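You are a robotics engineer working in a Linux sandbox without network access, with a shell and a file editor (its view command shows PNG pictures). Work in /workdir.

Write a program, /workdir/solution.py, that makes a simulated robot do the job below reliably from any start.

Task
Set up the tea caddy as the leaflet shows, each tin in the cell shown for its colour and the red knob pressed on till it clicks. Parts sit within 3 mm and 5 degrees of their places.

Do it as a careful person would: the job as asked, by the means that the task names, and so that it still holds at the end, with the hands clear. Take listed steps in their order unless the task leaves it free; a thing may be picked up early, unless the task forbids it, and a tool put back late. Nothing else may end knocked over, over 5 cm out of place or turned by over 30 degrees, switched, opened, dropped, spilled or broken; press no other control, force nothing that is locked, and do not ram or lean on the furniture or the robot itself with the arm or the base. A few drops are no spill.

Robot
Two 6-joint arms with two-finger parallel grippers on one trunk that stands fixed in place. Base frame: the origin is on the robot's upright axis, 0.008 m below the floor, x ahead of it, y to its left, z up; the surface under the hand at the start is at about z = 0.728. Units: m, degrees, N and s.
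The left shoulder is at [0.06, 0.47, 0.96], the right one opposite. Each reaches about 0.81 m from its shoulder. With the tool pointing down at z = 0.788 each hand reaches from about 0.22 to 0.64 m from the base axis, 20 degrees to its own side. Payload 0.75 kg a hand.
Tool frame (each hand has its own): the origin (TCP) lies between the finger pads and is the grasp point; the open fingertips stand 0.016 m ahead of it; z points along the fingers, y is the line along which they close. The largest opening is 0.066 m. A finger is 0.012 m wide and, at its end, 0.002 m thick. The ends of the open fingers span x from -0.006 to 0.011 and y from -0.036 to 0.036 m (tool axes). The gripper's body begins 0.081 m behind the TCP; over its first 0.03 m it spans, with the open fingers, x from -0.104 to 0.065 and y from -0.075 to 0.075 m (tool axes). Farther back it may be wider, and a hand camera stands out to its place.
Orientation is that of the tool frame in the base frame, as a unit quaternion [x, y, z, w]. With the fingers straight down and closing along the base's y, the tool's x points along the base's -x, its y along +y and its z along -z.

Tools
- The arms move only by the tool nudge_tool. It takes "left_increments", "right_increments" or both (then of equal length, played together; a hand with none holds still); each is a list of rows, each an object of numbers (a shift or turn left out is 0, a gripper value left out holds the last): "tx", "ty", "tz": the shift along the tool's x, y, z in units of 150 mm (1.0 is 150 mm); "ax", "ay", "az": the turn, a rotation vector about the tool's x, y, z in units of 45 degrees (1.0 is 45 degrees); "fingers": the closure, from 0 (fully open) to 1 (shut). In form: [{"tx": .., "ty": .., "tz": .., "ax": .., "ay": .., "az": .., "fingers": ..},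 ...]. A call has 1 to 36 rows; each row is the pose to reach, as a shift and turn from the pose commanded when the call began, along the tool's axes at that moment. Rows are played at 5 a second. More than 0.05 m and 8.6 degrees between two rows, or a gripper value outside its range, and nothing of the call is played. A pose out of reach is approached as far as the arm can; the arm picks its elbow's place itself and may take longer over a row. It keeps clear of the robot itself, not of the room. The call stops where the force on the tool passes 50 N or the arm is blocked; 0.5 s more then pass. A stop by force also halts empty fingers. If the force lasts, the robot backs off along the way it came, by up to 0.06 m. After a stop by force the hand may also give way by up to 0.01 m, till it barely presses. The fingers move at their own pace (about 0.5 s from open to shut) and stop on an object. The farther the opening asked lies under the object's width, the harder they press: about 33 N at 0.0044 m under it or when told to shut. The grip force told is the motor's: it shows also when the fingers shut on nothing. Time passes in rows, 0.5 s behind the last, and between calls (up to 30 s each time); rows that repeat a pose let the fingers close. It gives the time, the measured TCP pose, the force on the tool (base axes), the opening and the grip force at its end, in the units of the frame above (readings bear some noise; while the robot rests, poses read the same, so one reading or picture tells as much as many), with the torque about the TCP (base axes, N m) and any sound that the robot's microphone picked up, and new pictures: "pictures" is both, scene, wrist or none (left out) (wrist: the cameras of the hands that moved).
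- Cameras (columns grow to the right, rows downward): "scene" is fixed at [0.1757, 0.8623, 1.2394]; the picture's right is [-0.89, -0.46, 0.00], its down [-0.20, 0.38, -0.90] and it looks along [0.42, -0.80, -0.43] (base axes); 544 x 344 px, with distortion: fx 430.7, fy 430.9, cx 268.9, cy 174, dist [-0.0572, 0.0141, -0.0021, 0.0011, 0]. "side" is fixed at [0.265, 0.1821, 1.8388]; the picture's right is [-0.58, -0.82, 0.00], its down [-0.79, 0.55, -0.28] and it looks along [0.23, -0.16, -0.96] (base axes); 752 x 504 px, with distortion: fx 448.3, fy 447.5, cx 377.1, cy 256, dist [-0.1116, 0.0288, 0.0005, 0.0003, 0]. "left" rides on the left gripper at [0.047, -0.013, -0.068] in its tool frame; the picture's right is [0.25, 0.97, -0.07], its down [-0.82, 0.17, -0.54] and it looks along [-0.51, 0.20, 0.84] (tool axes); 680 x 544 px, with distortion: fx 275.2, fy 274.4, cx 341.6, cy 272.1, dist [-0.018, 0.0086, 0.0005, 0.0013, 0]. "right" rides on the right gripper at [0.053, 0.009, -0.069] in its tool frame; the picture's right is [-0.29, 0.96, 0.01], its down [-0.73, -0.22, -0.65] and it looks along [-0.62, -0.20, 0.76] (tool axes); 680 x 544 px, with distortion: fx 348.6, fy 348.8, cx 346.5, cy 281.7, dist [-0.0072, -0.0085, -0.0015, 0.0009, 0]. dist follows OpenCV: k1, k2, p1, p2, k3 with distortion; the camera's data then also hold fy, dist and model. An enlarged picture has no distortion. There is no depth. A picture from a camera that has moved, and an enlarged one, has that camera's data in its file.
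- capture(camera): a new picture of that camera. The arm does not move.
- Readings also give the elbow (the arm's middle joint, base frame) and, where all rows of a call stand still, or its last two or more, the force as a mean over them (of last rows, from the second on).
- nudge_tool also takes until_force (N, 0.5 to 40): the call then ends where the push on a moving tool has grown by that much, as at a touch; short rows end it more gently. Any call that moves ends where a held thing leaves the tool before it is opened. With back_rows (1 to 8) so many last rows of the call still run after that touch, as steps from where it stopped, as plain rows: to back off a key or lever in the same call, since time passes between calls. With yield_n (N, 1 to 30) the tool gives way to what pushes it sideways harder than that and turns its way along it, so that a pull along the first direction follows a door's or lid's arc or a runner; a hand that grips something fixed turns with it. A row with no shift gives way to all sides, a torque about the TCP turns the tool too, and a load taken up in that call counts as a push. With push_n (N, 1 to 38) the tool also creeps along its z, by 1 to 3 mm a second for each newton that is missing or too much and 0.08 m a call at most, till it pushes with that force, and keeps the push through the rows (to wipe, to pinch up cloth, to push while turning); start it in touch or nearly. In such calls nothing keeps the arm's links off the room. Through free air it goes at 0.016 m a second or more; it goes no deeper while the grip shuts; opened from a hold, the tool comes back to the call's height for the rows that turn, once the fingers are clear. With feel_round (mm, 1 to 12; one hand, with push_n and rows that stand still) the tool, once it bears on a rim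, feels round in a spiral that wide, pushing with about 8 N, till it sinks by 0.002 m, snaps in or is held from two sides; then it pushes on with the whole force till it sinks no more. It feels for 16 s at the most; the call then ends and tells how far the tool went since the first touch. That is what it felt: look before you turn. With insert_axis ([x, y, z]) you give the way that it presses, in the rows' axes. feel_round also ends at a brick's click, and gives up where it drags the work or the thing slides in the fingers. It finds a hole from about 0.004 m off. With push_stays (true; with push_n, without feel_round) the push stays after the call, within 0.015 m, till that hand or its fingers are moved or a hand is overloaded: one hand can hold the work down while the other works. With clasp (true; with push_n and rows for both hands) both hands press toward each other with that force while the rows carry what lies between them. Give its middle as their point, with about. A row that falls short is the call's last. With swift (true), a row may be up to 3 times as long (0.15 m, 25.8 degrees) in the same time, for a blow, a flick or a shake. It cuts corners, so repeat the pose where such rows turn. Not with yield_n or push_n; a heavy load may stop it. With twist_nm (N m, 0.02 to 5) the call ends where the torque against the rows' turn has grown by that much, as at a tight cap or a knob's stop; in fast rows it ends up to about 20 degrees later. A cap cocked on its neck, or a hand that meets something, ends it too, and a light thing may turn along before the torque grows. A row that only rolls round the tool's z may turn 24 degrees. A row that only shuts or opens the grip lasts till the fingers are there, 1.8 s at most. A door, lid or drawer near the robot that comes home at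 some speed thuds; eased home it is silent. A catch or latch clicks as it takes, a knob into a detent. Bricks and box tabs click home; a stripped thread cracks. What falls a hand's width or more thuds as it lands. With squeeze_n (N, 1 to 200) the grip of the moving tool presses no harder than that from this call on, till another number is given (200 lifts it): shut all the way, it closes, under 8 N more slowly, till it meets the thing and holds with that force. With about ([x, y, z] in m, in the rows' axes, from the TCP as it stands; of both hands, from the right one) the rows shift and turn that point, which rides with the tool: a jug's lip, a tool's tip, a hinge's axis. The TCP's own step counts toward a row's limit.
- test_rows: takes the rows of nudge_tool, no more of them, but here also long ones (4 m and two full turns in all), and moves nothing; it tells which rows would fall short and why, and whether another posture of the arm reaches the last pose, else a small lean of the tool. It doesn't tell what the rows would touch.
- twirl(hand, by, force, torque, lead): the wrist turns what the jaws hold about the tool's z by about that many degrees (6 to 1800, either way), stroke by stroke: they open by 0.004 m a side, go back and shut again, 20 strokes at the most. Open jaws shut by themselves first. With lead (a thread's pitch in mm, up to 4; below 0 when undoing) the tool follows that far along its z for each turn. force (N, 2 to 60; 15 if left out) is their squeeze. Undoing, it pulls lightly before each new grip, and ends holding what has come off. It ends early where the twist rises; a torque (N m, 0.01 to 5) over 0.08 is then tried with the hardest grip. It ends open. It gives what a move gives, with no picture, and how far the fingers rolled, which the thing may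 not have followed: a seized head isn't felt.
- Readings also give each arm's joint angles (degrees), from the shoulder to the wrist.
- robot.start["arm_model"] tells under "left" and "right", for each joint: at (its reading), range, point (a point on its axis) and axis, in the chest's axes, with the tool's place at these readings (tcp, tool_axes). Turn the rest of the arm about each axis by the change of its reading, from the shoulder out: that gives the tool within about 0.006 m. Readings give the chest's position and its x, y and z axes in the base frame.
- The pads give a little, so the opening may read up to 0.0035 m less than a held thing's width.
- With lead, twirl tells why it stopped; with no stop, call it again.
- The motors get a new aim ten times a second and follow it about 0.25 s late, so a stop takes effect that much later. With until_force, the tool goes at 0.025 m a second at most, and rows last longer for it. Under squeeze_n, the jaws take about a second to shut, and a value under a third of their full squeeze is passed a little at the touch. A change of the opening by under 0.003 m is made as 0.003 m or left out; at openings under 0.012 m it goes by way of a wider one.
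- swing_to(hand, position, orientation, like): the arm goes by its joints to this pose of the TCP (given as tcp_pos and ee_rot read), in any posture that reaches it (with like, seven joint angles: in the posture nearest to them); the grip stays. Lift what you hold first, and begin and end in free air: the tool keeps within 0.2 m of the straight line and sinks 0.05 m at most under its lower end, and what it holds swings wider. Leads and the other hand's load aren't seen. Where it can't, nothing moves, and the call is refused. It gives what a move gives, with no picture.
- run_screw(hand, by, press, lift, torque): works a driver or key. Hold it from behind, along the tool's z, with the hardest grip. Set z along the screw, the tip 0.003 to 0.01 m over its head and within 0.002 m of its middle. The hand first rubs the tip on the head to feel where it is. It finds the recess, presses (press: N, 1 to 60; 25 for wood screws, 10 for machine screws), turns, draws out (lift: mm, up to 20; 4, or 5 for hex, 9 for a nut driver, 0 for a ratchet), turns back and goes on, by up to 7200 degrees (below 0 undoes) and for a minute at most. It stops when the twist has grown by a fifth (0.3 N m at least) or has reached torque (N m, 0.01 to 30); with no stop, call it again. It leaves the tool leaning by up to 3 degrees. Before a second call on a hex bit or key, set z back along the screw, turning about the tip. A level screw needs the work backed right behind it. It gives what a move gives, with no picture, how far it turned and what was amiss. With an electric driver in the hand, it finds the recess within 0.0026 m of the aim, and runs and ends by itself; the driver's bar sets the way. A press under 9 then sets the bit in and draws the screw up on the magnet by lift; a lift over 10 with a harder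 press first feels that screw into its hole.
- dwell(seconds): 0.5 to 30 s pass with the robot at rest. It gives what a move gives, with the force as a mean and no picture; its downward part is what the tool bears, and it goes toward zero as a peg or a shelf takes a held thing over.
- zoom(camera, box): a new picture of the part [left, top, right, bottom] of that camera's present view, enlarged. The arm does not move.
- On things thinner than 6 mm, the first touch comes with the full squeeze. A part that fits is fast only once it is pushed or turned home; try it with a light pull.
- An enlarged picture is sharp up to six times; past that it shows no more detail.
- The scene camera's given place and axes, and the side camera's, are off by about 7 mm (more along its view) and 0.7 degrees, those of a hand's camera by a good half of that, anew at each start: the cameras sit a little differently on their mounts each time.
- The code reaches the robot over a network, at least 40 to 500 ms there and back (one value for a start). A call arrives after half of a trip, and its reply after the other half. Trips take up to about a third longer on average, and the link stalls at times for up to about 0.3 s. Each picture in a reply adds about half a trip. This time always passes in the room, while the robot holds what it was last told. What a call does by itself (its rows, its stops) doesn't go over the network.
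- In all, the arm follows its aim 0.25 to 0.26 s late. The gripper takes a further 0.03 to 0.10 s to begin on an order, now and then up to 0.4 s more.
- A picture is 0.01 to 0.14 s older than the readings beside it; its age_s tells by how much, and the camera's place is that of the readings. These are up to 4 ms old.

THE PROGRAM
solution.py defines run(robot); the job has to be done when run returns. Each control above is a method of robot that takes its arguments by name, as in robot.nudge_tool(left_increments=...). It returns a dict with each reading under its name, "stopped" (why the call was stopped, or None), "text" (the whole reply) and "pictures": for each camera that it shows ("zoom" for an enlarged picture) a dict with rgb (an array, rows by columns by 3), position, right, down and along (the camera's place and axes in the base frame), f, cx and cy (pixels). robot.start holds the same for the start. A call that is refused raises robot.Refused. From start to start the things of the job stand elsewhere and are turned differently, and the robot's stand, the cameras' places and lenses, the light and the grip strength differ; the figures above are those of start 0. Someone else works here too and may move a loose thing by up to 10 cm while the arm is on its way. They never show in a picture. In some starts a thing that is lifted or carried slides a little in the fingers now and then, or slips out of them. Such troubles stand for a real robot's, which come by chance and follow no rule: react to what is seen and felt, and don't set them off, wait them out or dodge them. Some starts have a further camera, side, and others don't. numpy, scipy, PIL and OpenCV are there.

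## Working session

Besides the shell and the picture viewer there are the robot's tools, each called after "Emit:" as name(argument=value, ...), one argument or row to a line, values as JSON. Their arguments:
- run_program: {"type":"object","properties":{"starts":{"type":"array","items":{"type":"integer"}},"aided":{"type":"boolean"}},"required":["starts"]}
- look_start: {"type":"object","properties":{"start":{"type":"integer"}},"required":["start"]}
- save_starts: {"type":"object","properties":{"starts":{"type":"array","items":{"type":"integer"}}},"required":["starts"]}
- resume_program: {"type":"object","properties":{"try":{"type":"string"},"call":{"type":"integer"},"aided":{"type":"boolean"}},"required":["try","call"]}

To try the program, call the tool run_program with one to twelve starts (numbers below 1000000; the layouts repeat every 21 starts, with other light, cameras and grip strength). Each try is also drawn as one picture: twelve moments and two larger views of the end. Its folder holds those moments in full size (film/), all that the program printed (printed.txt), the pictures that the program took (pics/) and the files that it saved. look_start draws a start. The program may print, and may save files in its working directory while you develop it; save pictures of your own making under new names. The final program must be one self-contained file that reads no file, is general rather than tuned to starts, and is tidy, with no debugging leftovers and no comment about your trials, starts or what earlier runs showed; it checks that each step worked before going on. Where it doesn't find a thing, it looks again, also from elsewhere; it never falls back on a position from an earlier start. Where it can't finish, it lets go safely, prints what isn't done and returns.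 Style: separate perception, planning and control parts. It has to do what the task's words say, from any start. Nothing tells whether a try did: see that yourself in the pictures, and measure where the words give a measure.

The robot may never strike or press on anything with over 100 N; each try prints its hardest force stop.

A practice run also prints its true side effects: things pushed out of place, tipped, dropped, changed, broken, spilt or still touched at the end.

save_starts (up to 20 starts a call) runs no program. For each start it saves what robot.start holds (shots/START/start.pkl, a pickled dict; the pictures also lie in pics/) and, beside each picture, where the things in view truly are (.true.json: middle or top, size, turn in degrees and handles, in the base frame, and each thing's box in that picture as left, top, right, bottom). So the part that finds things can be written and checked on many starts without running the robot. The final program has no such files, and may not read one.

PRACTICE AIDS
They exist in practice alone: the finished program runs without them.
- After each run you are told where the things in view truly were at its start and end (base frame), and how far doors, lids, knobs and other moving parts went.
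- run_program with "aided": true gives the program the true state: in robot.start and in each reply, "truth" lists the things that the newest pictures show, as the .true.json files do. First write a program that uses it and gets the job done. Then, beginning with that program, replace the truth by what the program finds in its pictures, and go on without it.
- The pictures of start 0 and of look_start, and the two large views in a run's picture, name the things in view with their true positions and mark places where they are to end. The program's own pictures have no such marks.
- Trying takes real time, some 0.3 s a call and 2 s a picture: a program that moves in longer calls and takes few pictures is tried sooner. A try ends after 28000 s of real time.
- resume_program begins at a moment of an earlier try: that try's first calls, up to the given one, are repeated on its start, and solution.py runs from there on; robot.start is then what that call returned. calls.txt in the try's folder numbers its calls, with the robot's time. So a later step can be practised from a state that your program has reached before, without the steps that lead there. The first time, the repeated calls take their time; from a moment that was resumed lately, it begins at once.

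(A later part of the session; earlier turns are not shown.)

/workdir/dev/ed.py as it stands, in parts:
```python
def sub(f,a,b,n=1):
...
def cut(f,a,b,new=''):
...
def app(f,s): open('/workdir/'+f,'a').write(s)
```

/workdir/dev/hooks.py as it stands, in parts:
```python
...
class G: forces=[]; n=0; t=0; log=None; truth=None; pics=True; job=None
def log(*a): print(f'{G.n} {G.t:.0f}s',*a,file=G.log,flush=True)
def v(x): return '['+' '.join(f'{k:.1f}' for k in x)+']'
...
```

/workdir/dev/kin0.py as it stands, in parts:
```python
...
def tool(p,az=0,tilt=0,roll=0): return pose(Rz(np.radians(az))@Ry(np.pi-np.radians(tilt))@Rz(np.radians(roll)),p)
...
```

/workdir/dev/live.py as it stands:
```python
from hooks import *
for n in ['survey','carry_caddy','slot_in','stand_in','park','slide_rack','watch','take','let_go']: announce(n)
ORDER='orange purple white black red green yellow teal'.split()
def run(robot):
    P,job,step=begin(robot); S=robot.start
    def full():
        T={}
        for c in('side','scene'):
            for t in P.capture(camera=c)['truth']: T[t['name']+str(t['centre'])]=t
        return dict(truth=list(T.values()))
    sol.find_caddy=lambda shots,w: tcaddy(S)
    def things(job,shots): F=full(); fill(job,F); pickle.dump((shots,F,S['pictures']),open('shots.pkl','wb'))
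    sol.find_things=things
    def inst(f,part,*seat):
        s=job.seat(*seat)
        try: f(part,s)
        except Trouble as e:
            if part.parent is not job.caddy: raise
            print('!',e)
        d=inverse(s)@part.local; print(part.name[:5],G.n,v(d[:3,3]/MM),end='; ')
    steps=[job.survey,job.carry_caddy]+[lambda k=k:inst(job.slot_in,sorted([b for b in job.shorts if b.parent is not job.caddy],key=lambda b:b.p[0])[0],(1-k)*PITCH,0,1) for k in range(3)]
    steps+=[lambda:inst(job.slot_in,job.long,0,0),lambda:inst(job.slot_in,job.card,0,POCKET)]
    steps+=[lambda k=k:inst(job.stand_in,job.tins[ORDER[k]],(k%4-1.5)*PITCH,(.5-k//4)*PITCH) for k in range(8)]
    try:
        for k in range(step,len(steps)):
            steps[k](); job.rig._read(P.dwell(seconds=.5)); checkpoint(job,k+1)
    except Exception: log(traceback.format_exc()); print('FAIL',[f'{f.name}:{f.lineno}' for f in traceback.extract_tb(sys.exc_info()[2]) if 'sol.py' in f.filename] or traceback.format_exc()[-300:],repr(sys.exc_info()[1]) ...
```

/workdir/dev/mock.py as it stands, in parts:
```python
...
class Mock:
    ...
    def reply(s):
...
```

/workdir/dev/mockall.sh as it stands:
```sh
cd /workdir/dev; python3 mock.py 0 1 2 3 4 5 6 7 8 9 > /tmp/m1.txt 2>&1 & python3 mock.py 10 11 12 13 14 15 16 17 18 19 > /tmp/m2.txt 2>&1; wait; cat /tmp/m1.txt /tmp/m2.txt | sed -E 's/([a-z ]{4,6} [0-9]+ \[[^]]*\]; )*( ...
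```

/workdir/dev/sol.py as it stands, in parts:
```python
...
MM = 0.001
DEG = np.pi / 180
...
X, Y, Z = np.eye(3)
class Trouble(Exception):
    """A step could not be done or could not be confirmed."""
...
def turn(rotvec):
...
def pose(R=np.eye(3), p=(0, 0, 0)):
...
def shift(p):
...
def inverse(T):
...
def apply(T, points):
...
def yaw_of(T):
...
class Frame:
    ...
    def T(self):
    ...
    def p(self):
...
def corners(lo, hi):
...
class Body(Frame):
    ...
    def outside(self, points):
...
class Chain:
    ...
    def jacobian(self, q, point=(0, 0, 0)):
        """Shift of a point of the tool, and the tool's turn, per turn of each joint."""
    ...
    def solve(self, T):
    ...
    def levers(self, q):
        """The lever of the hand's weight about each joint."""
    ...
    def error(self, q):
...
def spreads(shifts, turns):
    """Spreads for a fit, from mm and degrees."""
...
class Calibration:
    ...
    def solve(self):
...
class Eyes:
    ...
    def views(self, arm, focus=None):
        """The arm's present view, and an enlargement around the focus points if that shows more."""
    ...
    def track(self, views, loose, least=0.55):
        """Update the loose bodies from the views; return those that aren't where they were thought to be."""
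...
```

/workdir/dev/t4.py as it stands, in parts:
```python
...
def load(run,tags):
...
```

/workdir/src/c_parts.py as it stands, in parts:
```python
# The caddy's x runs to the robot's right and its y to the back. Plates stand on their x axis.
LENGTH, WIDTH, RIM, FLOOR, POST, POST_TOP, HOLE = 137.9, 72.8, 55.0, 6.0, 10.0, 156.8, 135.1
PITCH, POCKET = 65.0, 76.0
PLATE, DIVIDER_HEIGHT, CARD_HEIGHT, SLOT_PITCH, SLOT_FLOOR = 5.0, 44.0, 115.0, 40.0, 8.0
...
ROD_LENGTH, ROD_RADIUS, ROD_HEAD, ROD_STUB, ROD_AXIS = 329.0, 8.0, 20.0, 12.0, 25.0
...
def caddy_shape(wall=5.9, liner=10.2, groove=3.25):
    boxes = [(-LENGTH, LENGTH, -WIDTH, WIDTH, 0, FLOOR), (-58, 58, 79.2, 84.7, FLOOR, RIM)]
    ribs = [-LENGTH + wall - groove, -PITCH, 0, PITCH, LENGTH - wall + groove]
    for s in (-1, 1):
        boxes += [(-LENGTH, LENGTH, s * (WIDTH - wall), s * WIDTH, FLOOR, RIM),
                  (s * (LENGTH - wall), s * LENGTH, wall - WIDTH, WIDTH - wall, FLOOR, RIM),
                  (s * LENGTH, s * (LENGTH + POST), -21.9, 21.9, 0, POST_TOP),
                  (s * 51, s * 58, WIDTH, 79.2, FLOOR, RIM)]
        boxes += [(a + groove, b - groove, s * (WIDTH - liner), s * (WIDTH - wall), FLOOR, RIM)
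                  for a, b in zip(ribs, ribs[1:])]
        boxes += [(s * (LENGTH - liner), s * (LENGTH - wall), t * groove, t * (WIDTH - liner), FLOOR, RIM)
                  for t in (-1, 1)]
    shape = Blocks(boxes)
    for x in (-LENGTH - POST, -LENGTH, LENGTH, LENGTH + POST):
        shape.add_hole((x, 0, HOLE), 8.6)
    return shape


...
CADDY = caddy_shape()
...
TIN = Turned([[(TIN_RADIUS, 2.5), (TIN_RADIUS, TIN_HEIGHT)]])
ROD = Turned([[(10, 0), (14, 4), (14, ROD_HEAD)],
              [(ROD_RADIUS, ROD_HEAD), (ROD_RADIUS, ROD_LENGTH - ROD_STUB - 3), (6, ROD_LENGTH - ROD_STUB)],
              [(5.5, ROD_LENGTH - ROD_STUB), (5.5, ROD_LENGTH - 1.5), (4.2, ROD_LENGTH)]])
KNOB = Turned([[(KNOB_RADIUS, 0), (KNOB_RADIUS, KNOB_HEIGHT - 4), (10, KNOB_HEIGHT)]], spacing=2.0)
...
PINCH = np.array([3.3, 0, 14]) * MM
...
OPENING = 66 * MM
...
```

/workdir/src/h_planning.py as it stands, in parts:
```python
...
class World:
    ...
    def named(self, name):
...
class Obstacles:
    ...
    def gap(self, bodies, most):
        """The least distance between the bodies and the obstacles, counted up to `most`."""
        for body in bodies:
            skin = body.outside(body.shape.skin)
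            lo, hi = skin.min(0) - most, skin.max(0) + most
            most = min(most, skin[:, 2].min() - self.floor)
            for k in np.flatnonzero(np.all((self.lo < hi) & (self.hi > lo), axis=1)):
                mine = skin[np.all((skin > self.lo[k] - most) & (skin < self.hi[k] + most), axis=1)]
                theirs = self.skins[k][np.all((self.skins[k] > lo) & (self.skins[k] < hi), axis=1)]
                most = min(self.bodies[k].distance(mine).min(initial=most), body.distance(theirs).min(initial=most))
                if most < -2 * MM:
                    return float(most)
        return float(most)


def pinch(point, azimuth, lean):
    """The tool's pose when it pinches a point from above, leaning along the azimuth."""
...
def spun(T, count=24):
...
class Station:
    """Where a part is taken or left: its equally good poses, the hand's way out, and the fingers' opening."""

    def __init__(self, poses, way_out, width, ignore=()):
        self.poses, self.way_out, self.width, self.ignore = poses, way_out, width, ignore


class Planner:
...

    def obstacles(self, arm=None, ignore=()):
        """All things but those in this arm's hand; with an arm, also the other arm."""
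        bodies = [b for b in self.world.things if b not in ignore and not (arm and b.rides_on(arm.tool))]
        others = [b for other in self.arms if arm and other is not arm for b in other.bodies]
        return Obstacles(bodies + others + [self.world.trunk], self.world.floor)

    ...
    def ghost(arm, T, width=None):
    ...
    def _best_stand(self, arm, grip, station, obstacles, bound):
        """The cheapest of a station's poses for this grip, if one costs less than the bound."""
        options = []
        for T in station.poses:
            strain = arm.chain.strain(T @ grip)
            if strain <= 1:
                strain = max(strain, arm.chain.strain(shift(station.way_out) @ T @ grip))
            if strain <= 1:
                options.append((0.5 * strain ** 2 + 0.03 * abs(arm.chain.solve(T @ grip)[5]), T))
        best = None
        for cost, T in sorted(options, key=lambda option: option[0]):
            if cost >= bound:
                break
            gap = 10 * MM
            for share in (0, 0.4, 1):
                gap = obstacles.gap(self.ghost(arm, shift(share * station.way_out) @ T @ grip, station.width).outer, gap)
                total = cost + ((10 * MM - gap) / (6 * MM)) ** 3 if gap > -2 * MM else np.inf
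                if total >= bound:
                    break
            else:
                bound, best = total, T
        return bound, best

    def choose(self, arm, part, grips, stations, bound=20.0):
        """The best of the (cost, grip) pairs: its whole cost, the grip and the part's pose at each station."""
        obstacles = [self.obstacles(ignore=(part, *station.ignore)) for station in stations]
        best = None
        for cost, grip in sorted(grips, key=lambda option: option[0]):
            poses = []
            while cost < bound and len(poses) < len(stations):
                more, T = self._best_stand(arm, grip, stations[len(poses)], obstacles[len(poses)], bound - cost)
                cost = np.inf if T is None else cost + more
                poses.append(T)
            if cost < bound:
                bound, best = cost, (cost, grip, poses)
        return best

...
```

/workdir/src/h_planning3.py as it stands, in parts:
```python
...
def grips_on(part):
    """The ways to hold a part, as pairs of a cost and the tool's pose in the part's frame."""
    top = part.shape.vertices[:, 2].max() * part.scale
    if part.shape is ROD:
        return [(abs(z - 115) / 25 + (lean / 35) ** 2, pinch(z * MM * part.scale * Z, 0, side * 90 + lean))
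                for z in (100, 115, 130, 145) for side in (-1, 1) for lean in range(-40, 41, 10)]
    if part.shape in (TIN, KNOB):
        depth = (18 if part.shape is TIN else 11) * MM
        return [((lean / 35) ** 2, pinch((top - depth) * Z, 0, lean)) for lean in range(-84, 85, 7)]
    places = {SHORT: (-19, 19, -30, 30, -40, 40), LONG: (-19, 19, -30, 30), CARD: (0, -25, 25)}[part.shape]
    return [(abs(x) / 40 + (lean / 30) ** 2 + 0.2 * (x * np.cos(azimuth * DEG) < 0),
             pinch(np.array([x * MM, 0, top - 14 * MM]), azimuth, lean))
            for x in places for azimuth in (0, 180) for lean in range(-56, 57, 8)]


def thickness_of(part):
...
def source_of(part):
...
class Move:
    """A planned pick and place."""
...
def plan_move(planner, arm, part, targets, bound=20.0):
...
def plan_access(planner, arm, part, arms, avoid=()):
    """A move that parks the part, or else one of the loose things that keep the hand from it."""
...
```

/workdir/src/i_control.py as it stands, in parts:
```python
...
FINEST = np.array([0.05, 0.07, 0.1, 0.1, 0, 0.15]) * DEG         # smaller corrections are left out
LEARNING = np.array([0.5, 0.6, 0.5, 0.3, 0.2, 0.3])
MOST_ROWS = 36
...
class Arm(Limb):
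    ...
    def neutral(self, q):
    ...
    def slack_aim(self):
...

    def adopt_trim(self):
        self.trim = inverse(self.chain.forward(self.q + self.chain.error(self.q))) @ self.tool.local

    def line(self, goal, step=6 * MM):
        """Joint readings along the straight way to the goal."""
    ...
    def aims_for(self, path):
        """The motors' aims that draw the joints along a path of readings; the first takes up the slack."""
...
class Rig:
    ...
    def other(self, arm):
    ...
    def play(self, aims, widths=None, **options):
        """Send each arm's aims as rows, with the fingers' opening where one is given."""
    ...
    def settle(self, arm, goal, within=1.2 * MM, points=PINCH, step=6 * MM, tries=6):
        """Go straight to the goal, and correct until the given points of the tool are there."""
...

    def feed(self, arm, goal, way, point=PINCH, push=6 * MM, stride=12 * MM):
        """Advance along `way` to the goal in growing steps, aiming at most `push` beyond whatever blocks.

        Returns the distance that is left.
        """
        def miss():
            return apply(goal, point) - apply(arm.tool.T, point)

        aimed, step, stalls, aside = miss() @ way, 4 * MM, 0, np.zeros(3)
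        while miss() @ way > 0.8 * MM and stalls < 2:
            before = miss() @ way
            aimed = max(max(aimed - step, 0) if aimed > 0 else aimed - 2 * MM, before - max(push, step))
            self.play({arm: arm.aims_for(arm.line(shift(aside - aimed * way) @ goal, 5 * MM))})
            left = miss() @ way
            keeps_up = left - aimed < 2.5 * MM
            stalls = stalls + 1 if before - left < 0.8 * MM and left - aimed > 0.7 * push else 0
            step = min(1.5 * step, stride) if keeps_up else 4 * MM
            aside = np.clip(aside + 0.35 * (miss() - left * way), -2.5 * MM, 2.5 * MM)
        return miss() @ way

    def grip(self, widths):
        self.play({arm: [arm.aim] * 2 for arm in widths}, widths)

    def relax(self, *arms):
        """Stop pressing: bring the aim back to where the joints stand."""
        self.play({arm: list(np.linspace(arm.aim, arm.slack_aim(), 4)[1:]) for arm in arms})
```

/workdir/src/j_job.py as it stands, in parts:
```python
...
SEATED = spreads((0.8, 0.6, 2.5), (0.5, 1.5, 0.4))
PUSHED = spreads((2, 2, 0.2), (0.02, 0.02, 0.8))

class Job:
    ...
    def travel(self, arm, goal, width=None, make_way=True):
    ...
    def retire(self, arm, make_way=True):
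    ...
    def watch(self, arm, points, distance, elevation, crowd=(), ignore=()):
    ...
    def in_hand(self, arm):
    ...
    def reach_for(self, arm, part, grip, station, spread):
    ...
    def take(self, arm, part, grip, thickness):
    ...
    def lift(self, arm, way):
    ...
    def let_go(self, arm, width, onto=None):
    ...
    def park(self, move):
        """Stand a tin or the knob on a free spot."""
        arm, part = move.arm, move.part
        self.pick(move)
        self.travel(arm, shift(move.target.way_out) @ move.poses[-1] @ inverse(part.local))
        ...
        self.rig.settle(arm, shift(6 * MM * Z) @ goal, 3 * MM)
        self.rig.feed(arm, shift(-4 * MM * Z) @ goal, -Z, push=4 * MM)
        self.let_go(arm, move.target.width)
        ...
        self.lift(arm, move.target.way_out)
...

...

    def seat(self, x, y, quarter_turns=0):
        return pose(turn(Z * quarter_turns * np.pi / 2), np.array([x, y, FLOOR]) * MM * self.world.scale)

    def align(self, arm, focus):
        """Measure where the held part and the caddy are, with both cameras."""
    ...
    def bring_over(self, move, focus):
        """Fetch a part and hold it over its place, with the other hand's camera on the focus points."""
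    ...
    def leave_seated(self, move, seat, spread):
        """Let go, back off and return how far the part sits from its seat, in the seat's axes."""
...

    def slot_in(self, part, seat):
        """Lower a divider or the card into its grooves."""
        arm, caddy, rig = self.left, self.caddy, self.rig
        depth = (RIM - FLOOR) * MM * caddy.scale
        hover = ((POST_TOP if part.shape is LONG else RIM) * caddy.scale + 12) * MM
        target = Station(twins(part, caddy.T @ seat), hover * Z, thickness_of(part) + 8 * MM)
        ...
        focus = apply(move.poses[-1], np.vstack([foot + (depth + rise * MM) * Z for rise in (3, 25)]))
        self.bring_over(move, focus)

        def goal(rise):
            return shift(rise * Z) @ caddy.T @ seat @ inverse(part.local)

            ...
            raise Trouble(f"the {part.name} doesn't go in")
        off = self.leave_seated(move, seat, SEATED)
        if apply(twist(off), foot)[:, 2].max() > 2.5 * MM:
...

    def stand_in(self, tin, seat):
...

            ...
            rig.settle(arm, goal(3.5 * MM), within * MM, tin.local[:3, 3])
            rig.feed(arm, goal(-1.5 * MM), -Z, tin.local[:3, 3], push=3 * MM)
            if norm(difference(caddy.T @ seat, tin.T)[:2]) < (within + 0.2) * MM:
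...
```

View /workdir/v/a.jpg

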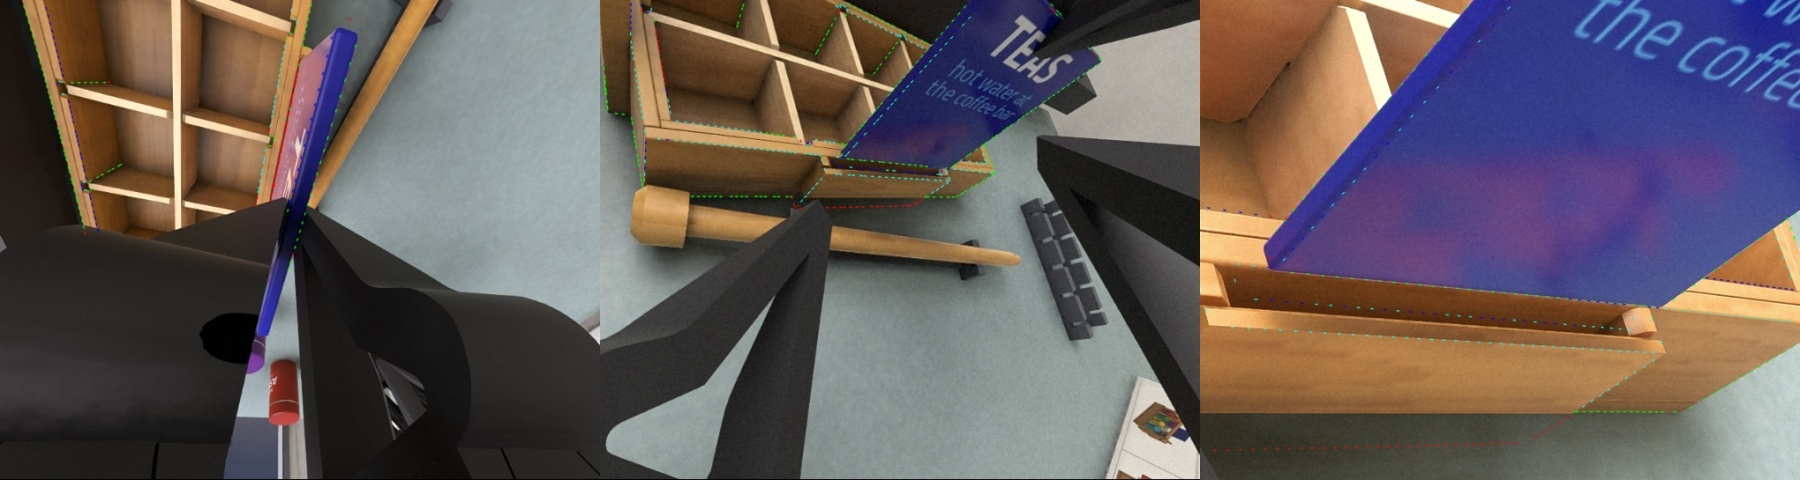

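```bash
cd /workdir && cat > dev/t10.py <<'E'
import sys,pickle,glob; sys.path.insert(0,'/workdir/dev'); from sol import *
np.set_printoptions(suppress=True,linewidth=200,precision=2)
for f in sorted(glob.glob(f'/workdir/runs/{sys.argv[1]}_*/forces.pkl')):
    D=pickle.load(open(f,'rb'))
    for n in('left','right'):
        R=[(aim-(q-DROOP*c.levers(q)),c.jacobian(q).T@np.r_[F,M]) for c,q,aim,F,M in D if c.name==n]
        if len(R)<30: continue
        d,t=map(np.array,zip(*R)); 
        o=[]
        for j in range(6):
            m=np.abs(d[:,j])>np.percentile(np.abs(d[:,j]),85)
            o.append('%.1f (r %.2f, %.1fdeg %.2fNm)'%(np.polyfit(d[:,j],-t[:,j],1)[0],np.corrcoef(d[:,j],-t[:,j])[0,1],np.abs(d[m,j]).mean()/DEG,np.abs(t[m,j]).mean()))
        print(f[-18:-11],n,*o)
E
python3 dev/t10.py 019; cat dev/stiff.py | head -20
```

```text
_start0 left 38.0 (r 0.39, 0.3deg 0.39Nm) 79.5 (r 0.58, 1.1deg 3.34Nm) 113.2 (r 0.74, 0.8deg 1.82Nm) 1.5 (r 0.07, 0.9deg 0.13Nm) 28.7 (r 0.27, 0.5deg 0.53Nm) 2.3 (r 0.44, 0.9deg 0.03Nm)
_start5 left 16.8 (r 0.21, 0.4deg 0.23Nm) 54.4 (r 0.52, 1.2deg 1.98Nm) 82.9 (r 0.67, 0.8deg 1.03Nm) 2.9 (r 0.08, 0.4deg 0.12Nm) 30.6 (r 0.23, 0.6deg 0.70Nm) 4.2 (r 0.55, 0.6deg 0.04Nm)
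_start8 left 20.1 (r 0.26, 0.4deg 0.27Nm) 49.8 (r 0.48, 1.2deg 1.31Nm) 88.2 (r 0.65, 0.9deg 1.03Nm) 3.4 (r 0.10, 0.5deg 0.13Nm) 17.6 (r 0.12, 0.6deg 0.64Nm) 4.2 (r 0.50, 0.7deg 0.05Nm)
from lib import *
import kin0
def jac(h,q):
    T=kin0.fk(h,q); J=np.array([difference(T,kin0.fk(h,q+1e-6*d))/1e-6 for d in np.eye(6)]).T
    return np.vstack([T[:3,:3]@J[:3],T[:3,:3]@J[3:]])
for d in sys.argv[1:]:
  log=pickle.load(open(d+'/log.pkl','rb'))
  for h in ['left','right']:
    A=[];B=[]
    for tag,hh,cmd,r in log:
        if hh!=h: continue
        q=kin0.ik(h,kin0.read(r,h)); A.append(q-kin0.ik(h,cmd[h])); B.append(jac(h,q).T@np.r_[r[h+'_force'],r[h+'_wrist_torque']])
    if not A: continue
    A,B=np.array(A),np.array(B); P=[np.polyfit(A[:,j],B[:,j],1) for j in range(6)]
    print(d[-8:],h,'k',np.round([p[0] for p in P],1),'c',np.round([p[1] for p in P],2),'res',np.round([np.std(B[:,j]-np.polyval(P[j],A[:,j])) for j in range(6)],2),'dq sd',(A.std(0)/DEG).round(2))
```

```bash
cd /workdir
python3 - <<'E'
from dev.ed import *
f='src/c_parts.py'
sub(f,'55.0, 6.0, 10.0','55.0, 7.8, 10.0'); sub(f,'PITCH, POCKET = 65.0, 76.0','PITCH, POCKET, POCKET_FLOOR = 65.0, 76.0, 30.0')
sub(f,'(-58, 58, 79.2, 84.7, FLOOR, RIM)]','(-58, 58, 79.2, 84.7, POCKET_FLOOR, RIM),\n             (-58, 58, WIDTH, 84.7, POCKET_FLOOR - 5, POCKET_FLOOR)]')
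sub(f,'WIDTH, 79.2, FLOOR, RIM)','WIDTH, 79.2, POCKET_FLOOR, RIM)')
f='src/i_control.py'
sub(f,'LEARNING =','STIFFNESS = np.array([43, 265, 227, 78, 37, 10.4])                # N m per radian\nLEARNING =')
sub(f,'    def adopt_trim','''    def pressing_aim(self, force, point=PINCH, q=None):
        """The aim at which the tool, with the joints at q, presses with this force."""
        q = self.q if q is None else q
        bend = self.chain.jacobian(q + self.chain.error(q), point)[:3].T @ force / STIFFNESS
        slack = (self.leads[1] - self.leads[-1]) / 2
        return self.neutral(q) + self.leads[-1] + slack + bend + np.clip(2 * bend, -slack, slack)

    def adopt_trim''')
cut(f,'    def feed','    def grip','''    def feed(self, arm, goal, way, point=PINCH, force=3.0, stride=12 * MM):
        """Advance along `way` to the goal in growing steps, pressing with the force (N) on whatever blocks.

        Returns the distance that is left.
        """
        def miss():
            return apply(goal, point) - apply(arm.tool.T, point)

        step, stalls, aside = 4 * MM, 0, np.zeros(3)
        while miss() @ way > MM and stalls < 2:
            before = miss() @ way
            aimed = max(before - step, 0)
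            self.play({arm: arm.aims_for(arm.line(shift(aside - aimed * way) @ goal, 5 * MM))})
            left = miss() @ way
            if left - aimed < min(2.5 * MM, max(0.6 * (before - aimed), MM)):
                step, stalls = min(1.5 * step, stride), 0
                aside = np.clip(aside + 0.35 * (miss() - left * way), -2 * MM, 2 * MM)
            else:
                self.play({arm: [arm.pressing_aim(force * (1 + stalls / 2) * way, point)] * 2})
                step, stalls = 3 * MM, stalls + 1 + (aimed == 0) if before - miss() @ way < 1.5 * MM else 0
        return miss() @ way

''')
sub(f,'''        self.play({arm: list(np.linspace(arm.aim, arm.slack_aim(), 4)[1:]) for arm in arms})
''','''        self.ease({arm: arm.slack_aim() for arm in arms})

    def ease(self, aims):
        rows = int(max(np.abs(aim - arm.aim).max() for arm, aim in aims.items()) / DEG) + 2
        self.play({arm: list(np.linspace(arm.aim, aim, rows + 1)[1:]) for arm, aim in aims.items()})
''')
f='src/h_planning.py'
sub(f,'''width, ignore=()):
        self.poses, self.way_out, self.width, self.ignore = poses, way_out, width, ignore''','''width, ignore=(), crowd=()):
        self.poses, self.way_out, self.width, self.ignore, self.crowd = poses, way_out, width, ignore, crowd''')
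sub(f,'def obstacles(self, arm=None, ignore=()):','def obstacles(self, arm=None, ignore=(), crowd=()):')
sub(f,'bodies + others + [self.world.trunk]','[*bodies, *others, *crowd, self.world.trunk]')
sub(f,'self.obstacles(ignore=(part, *station.ignore))','self.obstacles(None, (part, *station.ignore), station.crowd)')
f='src/h_planning3.py'
cut(f,'    if part.shape is ROD:','    if part.shape in (TIN, KNOB)')
app(f,'''

def rod_seat(caddy, out=0.0):
    """The rod's pose in the caddy when it is drawn out by so many nominal mm."""
    return pose(turn(-Y * np.pi / 2), np.array([LENGTH + POST + ROD_HEAD + out, 0, HOLE]) * MM * caddy.scale)


def plan_threading(planner, caddy, rod):
    """The right hand's move through the first post, and the left hand's from there through the second."""
    left, right = planner.arms

    def grips(z, sign):
        return [(((lean - 22) / 15) ** 2, pinch(z * MM * rod.scale * Z, 0, side * (90 + sign * lean)))
                for side in (-1, 1) for lean in range(8, 44, 7)]

    def out(distance):
        return distance * MM * caddy.scale * caddy.T[:3, 0]

    width = thickness_of(rod) + 20 * MM
    for hold in (122, 140, 105):
        halfway = hold - ROD_HEAD + 28
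        stations = [source_of(rod), Station(spun(caddy.T @ rod_seat(caddy, halfway)), out(ROD_LENGTH + 10 - halfway), width)]
        plan = planner.choose(right, rod, grips(hold, 1), stations)
        if plan:
            first = Move(right, rod, stations, plan)
            crowd = planner.ghost(right, first.poses[-1] @ first.grip, width).bodies
            stations = [Station(spun(caddy.T @ rod_seat(caddy)), out(halfway), width, crowd=crowd)]
            plan = planner.choose(left, rod, grips(ROD_LENGTH - 68, -1), stations)
            if plan:
                return first, Move(left, rod, stations, plan)
    raise Trouble("no grip for the rod")


def plan_touch(planner, arm, part, z, facing):
    """How the fingertips get onto the end face of a round part that lies at z and faces up or down its axis."""
    point = (z * part.scale + facing * 2.2) * MM * Z
    grips = [((lean / 20) ** 2, pinch(point, 0, 90 - 90 * facing + lean)) for lean in range(-40, 41, 10)]
    stations = [Station(spun(part.T), facing * 35 * MM * part.T[:3, 2], 8 * MM)]
    plan = planner.choose(arm, part, grips, stations)
    if plan is None:
        raise Trouble(f"the {arm.name} hand can't press on the {part.name}")
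    return Move(arm, part, stations, plan)
''')
sub('src/h_planning.py','0.03 * abs(arm.chain.solve(T @ grip)[5]), T))','0.03 * abs(arm.chain.solve(T @ grip)[5])\n                                + 0.3 * (1 + (T @ grip)[2, 2]), T))')
f='src/j_job.py'
sub(f,'shift(-4 * MM * Z) @ goal, -Z, push=4 * MM)','shift(-2 * MM * Z) @ goal, -Z, force=2.0)')
sub(f,'goal(-1.5 * MM), -Z, tin.local[:3, 3], push=3 * MM)','goal(-MM), -Z, tin.local[:3, 3], force=1.5)')
sub(f,'''    def seat(self, x, y, quarter_turns=0):
        return pose(turn(Z * quarter_turns * np.pi / 2), np.array([x, y, FLOOR])''','''    def seat(self, x, y, quarter_turns=0, z=FLOOR):
        return pose(turn(Z * quarter_turns * np.pi / 2), np.array([x, y, z])''')
sub(f,"        depth = (RIM - FLOOR) * MM * caddy.scale\n","        depth = RIM * MM * caddy.scale - seat[2, 3]\n")
cut(f,'''        def goal(rise):
            return shift(rise * Z) @ caddy.T @ seat @ inverse(part.local)''','        off = self.leave_seated(move, seat, SEATED)','''        self.insert(arm, seat, Z, depth, foot, focus)
''')
sub(f,"self.bring_over(move, focus)\n\n        self.insert","self.bring_over(move, focus)\n        self.insert")
sub(f,"arm, caddy, rig = self.left, self.caddy, self.rig","arm, caddy = self.left, self.caddy")
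sub(f,'    def slot_in','''    def insert(self, arm, seat, out, depth, lead, focus, slack=3 * MM):
        """Guide the held part's leading points into an opening that lies `depth` from its seat along `out`."""
        part, caddy, rig = arm.held, self.caddy, self.rig

        def goal(back):
            return caddy.T @ shift(back * out) @ seat @ inverse(part.local)

        self.align(arm, focus)
        for _ in range(6):
            rig.settle(arm, goal(depth + 7 * MM), 2.5 * MM, apply(part.local, lead))
            self.align(arm, focus)
            rig.settle(arm, goal(depth + 2.5 * MM), 1.1 * MM, apply(part.local, lead))
            if rig.feed(arm, goal(-0.5 * MM), -caddy.T[:3, :3] @ out, apply(part.local, lead).mean(0)) < slack:
                return
        raise Trouble(f"the {part.name} doesn't go in")

    def slot_in''')
app(f,'''
    # ---- the handle ----

    def thread_rod(self):
        """The right hand leads the rod through its post; the left takes it over and leads it through the other."""
        caddy, rod, left, right = self.caddy, self.world.named("rod"), self.left, self.right
        first, second = plan_threading(self.planner, caddy, rod)
        tip = ROD_LENGTH * MM * rod.scale * Z[None]

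        def before(face):
            return caddy.outside(corners((face + 3, -10, HOLE - 10), (face + 40, 10, HOLE + 10)) * MM)

        def lead_through(arm, seat, face):
            depth = face * MM * caddy.scale - apply(seat, tip)[0, 0]
            self.insert(arm, seat, X, depth, tip, before(face))

        seats = [inverse(caddy.T) @ move.poses[-1] for move in (first, second)]
        self.bring_over(first, before(LENGTH + POST))
        lead_through(right, seats[0], LENGTH + POST)
        spin = pose(turn(Z * yaw_of(inverse(seats[0]) @ seats[1])))
        rod.local = rod.local @ spin
        above = Station([rod.T], -45 * MM * (rod.T @ second.grip)[:3, 2], second.target.width)
        self.reach_for(left, rod, second.grip, above, self.in_hand(right))
        self.take(left, rod, second.grip, thickness_of(rod))
        self.rig.relax(right)
        right.held = None
        self.let_go(right, first.target.width)
        self.lift(right, -45 * MM * right.tool.T[:3, 2])
        crowd = left.bodies + self.planner.ghost(left, second.poses[-1] @ second.grip).bodies
        self.watch(right, before(-LENGTH), 0.24, 35, crowd, [rod])
        lead_through(left, seats[1], -LENGTH)
        self.leave_seated(second, seats[1], THREADED)

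    def touch(self, move):
        """Put the fingertips on a part's end face."""
        arm, part = move.arm, move.part
        grip = inverse(part.T) @ move.poses[0] @ move.grip
        self.travel(arm, shift(move.source.way_out) @ part.T @ grip, OPENING)
        self.eyes.track(self.eyes.views(arm), {part: THREADED, self.caddy: PUSHED})
        self.rig.grip({arm: move.source.width})
        self.rig.settle(arm, shift(0.1 * move.source.way_out) @ part.T @ grip, 1.5 * MM)

    def fit_knob(self):
        caddy, rig, left, right = self.caddy, self.rig, self.left, self.right
        knob, rod = self.world.named("knob"), self.world.named("rod")
        on_stub = shift((ROD_LENGTH - ROD_STUB) * MM * rod.scale * Z)
        target = Station(spun(rod.T @ on_stub), 50 * MM * rod.T[:3, 2], thickness_of(knob) + 16 * MM)
        for bound in (3, 6, 10, 20):
            move = plan_move(self.planner, left, knob, [target], bound)
            if move:
                break
            self.park(plan_access(self.planner, right, knob, self.arms))
        else:
            raise Trouble("no grip for the knob")
        seat = inverse(rod.T) @ move.poses[-1]
        focus = apply(move.poses[-1], corners((-14, -14, 2), (14, 14, 50)) * MM)
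        self.bring_over(move, focus)

        def goal(back):
            return rod.T @ shift(back * Z) @ seat @ inverse(knob.local)

        self.align(left, focus)
        rig.settle(left, goal(32 * MM), 2 * MM, knob.local[:3, 3])
        self.align(left, focus)
        self.touch(plan_touch(self.planner, right, rod, 0, -1))
        self.press_knob(seat)
''')
sub('dev/live.py',"job.card,0,POCKET)]","job.card,0,POCKET,0,POCKET_FLOOR)]")
sub('dev/live.py',"    try:\n        for k in","""    def press_knob(self,seat):
        rig,left,right,knob,rod=self.rig,self.left,self.right,job.knob,job.rod
        goal=lambda back: rod.T @ shift(back * Z) @ seat @ inverse(knob.local)
        self.eyes.track(self.eyes.views(left),{rod:THREADED,self.caddy:PUSHED,knob:.3*self.in_hand(left)})
        rig.settle(left,goal(15*MM),.9*MM,knob.local[:3,3])
        ax=rod.T[:3,2]; qs={left:left.line(goal(4*MM))[-1],right:right.line(shift(3.5*MM*ax)@right.tool.T)[-1]}; r0=right.tool.p.copy()
        for F in(0,2,4,7,10,14,18,22,26,30,34):
            rig.ease({left:left.pressing_aim(-F*ax,q=qs[left]),right:right.pressing_aim(F*ax,q=qs[right])})
            log('PRESS',F,v((knob.p-(rod.T@seat)[:3,3])/MM),v((right.tool.p-r0)/MM),rig.reply['text'][-1:])
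            if G.pics and type(robot).__name__!='Mock': P.capture(camera='left')
        rig.relax(left,right); self.let_go(left,45*MM,rod)
        self.lift(left,.05*ax); self.lift(right,-.05*ax); self.retire(left); self.retire(right)
    Job.press_knob=press_knob
    steps+=[job.thread_rod,job.fit_knob]
    try:
        for k in""")
sub('dev/live.py',"'watch',","'watch','thread_rod','fit_knob','touch',")
sub(f,'PUSHED =','THREADED = spreads((0.4, 0.4, 3), (0.08, 0.08, 0))\nPUSHED =')
E
python3 build.py; bash dev/mockall.sh
```

```text
1662 lines
## 0teal  293 sim 855s calls 399 cpu 13s
## 1teal  304 sim 853s calls 406 cpu 13s
## 2teal  296 sim 814s calls 393 cpu 13s
## 3teal  307 sim 797s calls 405 cpu 12s
## 4teal  322 FAIL ['fit_knob:1648', 'plan_access:1075'] Trouble("the right hand can't get at the knob")
sim 761s calls 369 cpu 13s
## 5teal  298 FAIL ['fit_knob:1653', 'bring_over:1516', 'pick:1443', 'reach_for:1411', 'travel:1348'] Trouble('no free way for the left hand')
sim 767s calls 392 cpu 12s
## 6teal  306 sim 850s calls 416 cpu 14s
## 7teal  303 sim 797s calls 404 cpu 12s
## 8teal  331 sim 872s calls 426 cpu 13s
## 9teal  305 sim 835s calls 406 cpu 13s
## 10teal  305 sim 820s calls 410 cpu 13s
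## 11teal  319 sim 849s calls 420 cpu 13s
## 12teal  308 sim 867s calls 411 cpu 13s
## 13teal  324 sim 873s calls 422 cpu 14s
## 14teal  294 sim 782s calls 394 cpu 12s
## 15teal  304 sim 836s calls 404 cpu 14s
## 16teal  309 sim 836s calls 414 cpu 13s
## 17teal  298 sim 847s calls 407 cpu 13s
## 18teal  318 FAIL ['fit_knob:1648', 'plan_access:1075'] Trouble("the right hand can't get at the knob")
sim 742s calls 369 cpu 14s
## 19teal  302 sim 825s calls 402 cpu 13s
```

Emit:
run_program(
  starts=[0,7,13],
  aided=true,
)

```text
start 0: the program ran to its end; ended at 141 s after 96 calls; force stops 0; side effects: tea short0 is still touched; picture: runs/020_start0/film.png
truly, at the start (base frame, m): tea caddy middle [0.593, -0.031, 0.812], turned -86.0 degrees; short divider middle [0.392, 0.352, 0.76], turned -93.0 degrees; short divider middle [0.435, 0.35, 0.76], turned -93.0 degrees; short divider middle [0.477, 0.348, 0.76], turned -93.0 degrees; long divider middle [0.52, 0.346, 0.76], turned -93.0 degrees; tea menu card middle [0.562, 0.344, 0.798], turned -93.0 degrees; assam tea tin middle [0.436, -0.408, 0.774], turned -80.0 degrees; green tea tin middle [0.694, -0.243, 0.774], turned -101.0 degrees; chamomile tea tin middle [0.569, -0.23, 0.774], turned -109.0 degrees; mint tea tin middle [0.544, -0.38, 0.774], turned -92.0 degrees; rooibos tea tin middle [0.514, -0.31, 0.774], turned -72.0 degrees; berry tea tin middle [0.353, -0.251, 0.774], turned -64.0 degrees; jasmine tea tin middle [0.63, -0.431, 0.774], turned -91.0 degrees; chai tea tin middle [0.68, -0.339, 0.774], turned -92.0 degrees; caddy handle middle [0.407, 0.02, 0.754], turned 167.0 degrees; handle knob middle [0.484, -0.215, 0.739], turned -127.0 degrees
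truly, at the end (base frame, m): tea caddy middle [0.271, 0.019, 0.812], turned -90.0 degrees; short divider middle [0.266, -0.051, 0.768], turned -180.0 degrees; short divider middle [0.433, 0.35, 0.76], turned -93.0 degrees; short divider middle [0.475, 0.348, 0.76], turned -93.0 degrees; long divider middle [0.518, 0.346, 0.76], turned -93.0 degrees; tea menu card middle [0.56, 0.344, 0.798], turned -93.0 degrees; assam tea tin middle [0.436, -0.408, 0.774], turned -80.0 degrees; green tea tin middle [0.694, -0.243, 0.774], turned -101.0 degrees; chamomile tea tin middle [0.569, -0.23, 0.774], turned -109.0 degrees; mint tea tin middle [0.544, -0.38, 0.774], turned -92.0 degrees; rooibos tea tin middle [0.514, -0.31, 0.774], turned -72.0 degrees; berry tea tin middle [0.353, -0.251, 0.774], turned -64.0 degrees; jasmine tea tin middle [0.63, -0.431, 0.774], turned -91.0 degrees; chai tea tin middle [0.68, -0.339, 0.774], turned -92.0 degrees; caddy handle middle [0.407, 0.02, 0.754], turned 167.0 degrees; handle knob middle [0.484, -0.215, 0.739], turned -127.0 degrees
FAIL ['slot_in:1562', 'insert:1544', 'feed:1297', 'play:1269'] Stopped('a pose was out of reach')

start 7: the program ran to its end; ended at 504 s after 374 calls; force stops 0; side effects: tea tin7 is still touched; picture: runs/020_start7/film.png
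truly, at the start (base frame, m): tea caddy middle [0.582, 0.062, 0.786], turned -76.0 degrees; short divider middle [0.405, 0.376, 0.741], turned -101.0 degrees; short divider middle [0.441, 0.369, 0.741], turned -101.0 degrees; short divider middle [0.477, 0.358, 0.741], turned -102.0 degrees; long divider middle [0.514, 0.354, 0.741], turned -101.0 degrees; tea menu card middle [0.55, 0.347, 0.774], turned -101.0 degrees; assam tea tin middle [0.546, -0.196, 0.752], turned -123.0 degrees; green tea tin middle [0.58, -0.391, 0.752], turned -59.0 degrees; chamomile tea tin middle [0.682, -0.277, 0.752], turned -85.0 degrees; mint tea tin middle [0.638, -0.408, 0.752], turned -60.0 degrees; rooibos tea tin middle [0.585, -0.303, 0.752], turned -97.0 degrees; berry tea tin middle [0.365, -0.263, 0.752], turned -41.0 degrees; jasmine tea tin middle [0.633, -0.198, 0.752], turned -125.0 degrees; chai tea tin middle [0.493, -0.287, 0.752], turned -93.0 degrees; caddy handle middle [0.405, 0.023, 0.735], turned 176.0 degrees; handle knob middle [0.428, -0.155, 0.723], turned -73.0 degrees
truly, at the end (base frame, m): tea caddy middle [0.278, 0.035, 0.786], turned -90.0 degrees; short divider middle [0.272, -0.026, 0.741], turned 0.0 degrees; short divider middle [0.272, 0.034, 0.741], turned 0.0 degrees; short divider middle [0.272, 0.095, 0.741], turned -180.0 degrees; long divider middle [0.272, 0.034, 0.741], turned -90.0 degrees; tea menu card middle [0.344, 0.034, 0.794], turned -90.0 degrees; assam tea tin middle [0.546, -0.196, 0.752], turned -123.0 degrees; green tea tin middle [0.58, -0.391, 0.752], turned -59.0 degrees; chamomile tea tin middle [0.682, -0.277, 0.752], turned -85.0 degrees; mint tea tin middle [0.638, -0.408, 0.752], turned -60.0 degrees; rooibos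 tea tin middle [0.301, 0.125, 0.76], turned -97.0 degrees; berry tea tin middle [0.303, 0.063, 0.76], turned -16.0 degrees; jasmine tea tin middle [0.303, 0.005, 0.76], turned -102.0 degrees; chai tea tin middle [0.301, -0.057, 0.765], turned 147.0 degrees; caddy handle middle [0.405, 0.023, 0.735], turned 176.0 degrees; handle knob middle [0.428, -0.155, 0.723], turned -73.0 degrees
! the short divider isn't in its place
short 104 [0.0 0.0 -0.0]; short 136 [-0.5 0.4 -1.7]; short 171 [-0.4 0.3 -0.8]; long  204 [0.1 -0.5 0.1]; card 238 [0.9 0.1 -1.2]; orang 284 [-0.1 -1.1 -1.1]; purpl 317 [1.6 0.5 -0.8]; white 354 [-0.5 0.6 -0.8]; FAIL ['stand_in:1588', 'align:1511'] Trouble('lost sight of the black tin')

start 13: the program ran to its end; ended at 138 s after 81 calls; force stops 0; side effects: tea short0 is still touched; picture: runs/020_start13/film.png
truly, at the start (base frame, m): tea caddy middle [0.585, -0.05, 0.79], turned -116.0 degrees; short divider middle [0.475, 0.318, 0.741], turned -104.0 degrees; short divider middle [0.514, 0.308, 0.741], turned -104.0 degrees; short divider middle [0.553, 0.299, 0.741], turned -104.0 degrees; long divider middle [0.592, 0.289, 0.741], turned -104.0 degrees; tea menu card middle [0.631, 0.279, 0.776], turned -104.0 degrees; assam tea tin middle [0.52, -0.409, 0.753], turned -142.0 degrees; green tea tin middle [0.703, -0.281, 0.753], turned -81.0 degrees; chamomile tea tin middle [0.344, -0.242, 0.753], turned -92.0 degrees; mint tea tin middle [0.636, -0.251, 0.753], turned -83.0 degrees; rooibos tea tin middle [0.537, -0.326, 0.753], turned -81.0 degrees; berry tea tin middle [0.396, -0.426, 0.753], turned -92.0 degrees; jasmine tea tin middle [0.596, -0.451, 0.753], turned -107.0 degrees; chai tea tin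 middle [0.698, -0.354, 0.753], turned -107.0 degrees; caddy handle middle [0.452, 0.005, 0.735], turned 165.0 degrees; handle knob middle [0.543, -0.263, 0.721], turned -74.0 degrees
truly, at the end (base frame, m): tea caddy middle [0.292, -0.059, 0.79], turned -90.0 degrees; short divider middle [0.281, -0.067, 0.808], turned 179.0 degrees; short divider middle [0.515, 0.308, 0.741], turned -104.0 degrees; short divider middle [0.554, 0.299, 0.741], turned -104.0 degrees; long divider middle [0.593, 0.289, 0.741], turned -104.0 degrees; tea menu card middle [0.632, 0.279, 0.776], turned -104.0 degrees; assam tea tin middle [0.52, -0.409, 0.753], turned -142.0 degrees; green tea tin middle [0.703, -0.281, 0.753], turned -81.0 degrees; chamomile tea tin middle [0.344, -0.242, 0.753], turned -92.0 degrees; mint tea tin middle [0.636, -0.251, 0.753], turned -83.0 degrees; rooibos tea tin middle [0.537, -0.326, 0.753], turned -81.0 degrees; berry tea tin middle [0.396, -0.426, 0.753], turned -92.0 degrees; jasmine tea tin middle [0.596, -0.451, 0.753], turned -107.0 degrees; chai tea tin middle [0.698, -0.354, 0.753], turned -107.0 degrees; caddy handle middle [0.452, 0.005, 0.735], turned 165.0 degrees; handle knob middle [0.543, -0.263, 0.721], turned -74.0 degrees
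FAIL ['slot_in:1562', 'insert:1539', 'align:1511'] Trouble('lost sight of the caddy')
```

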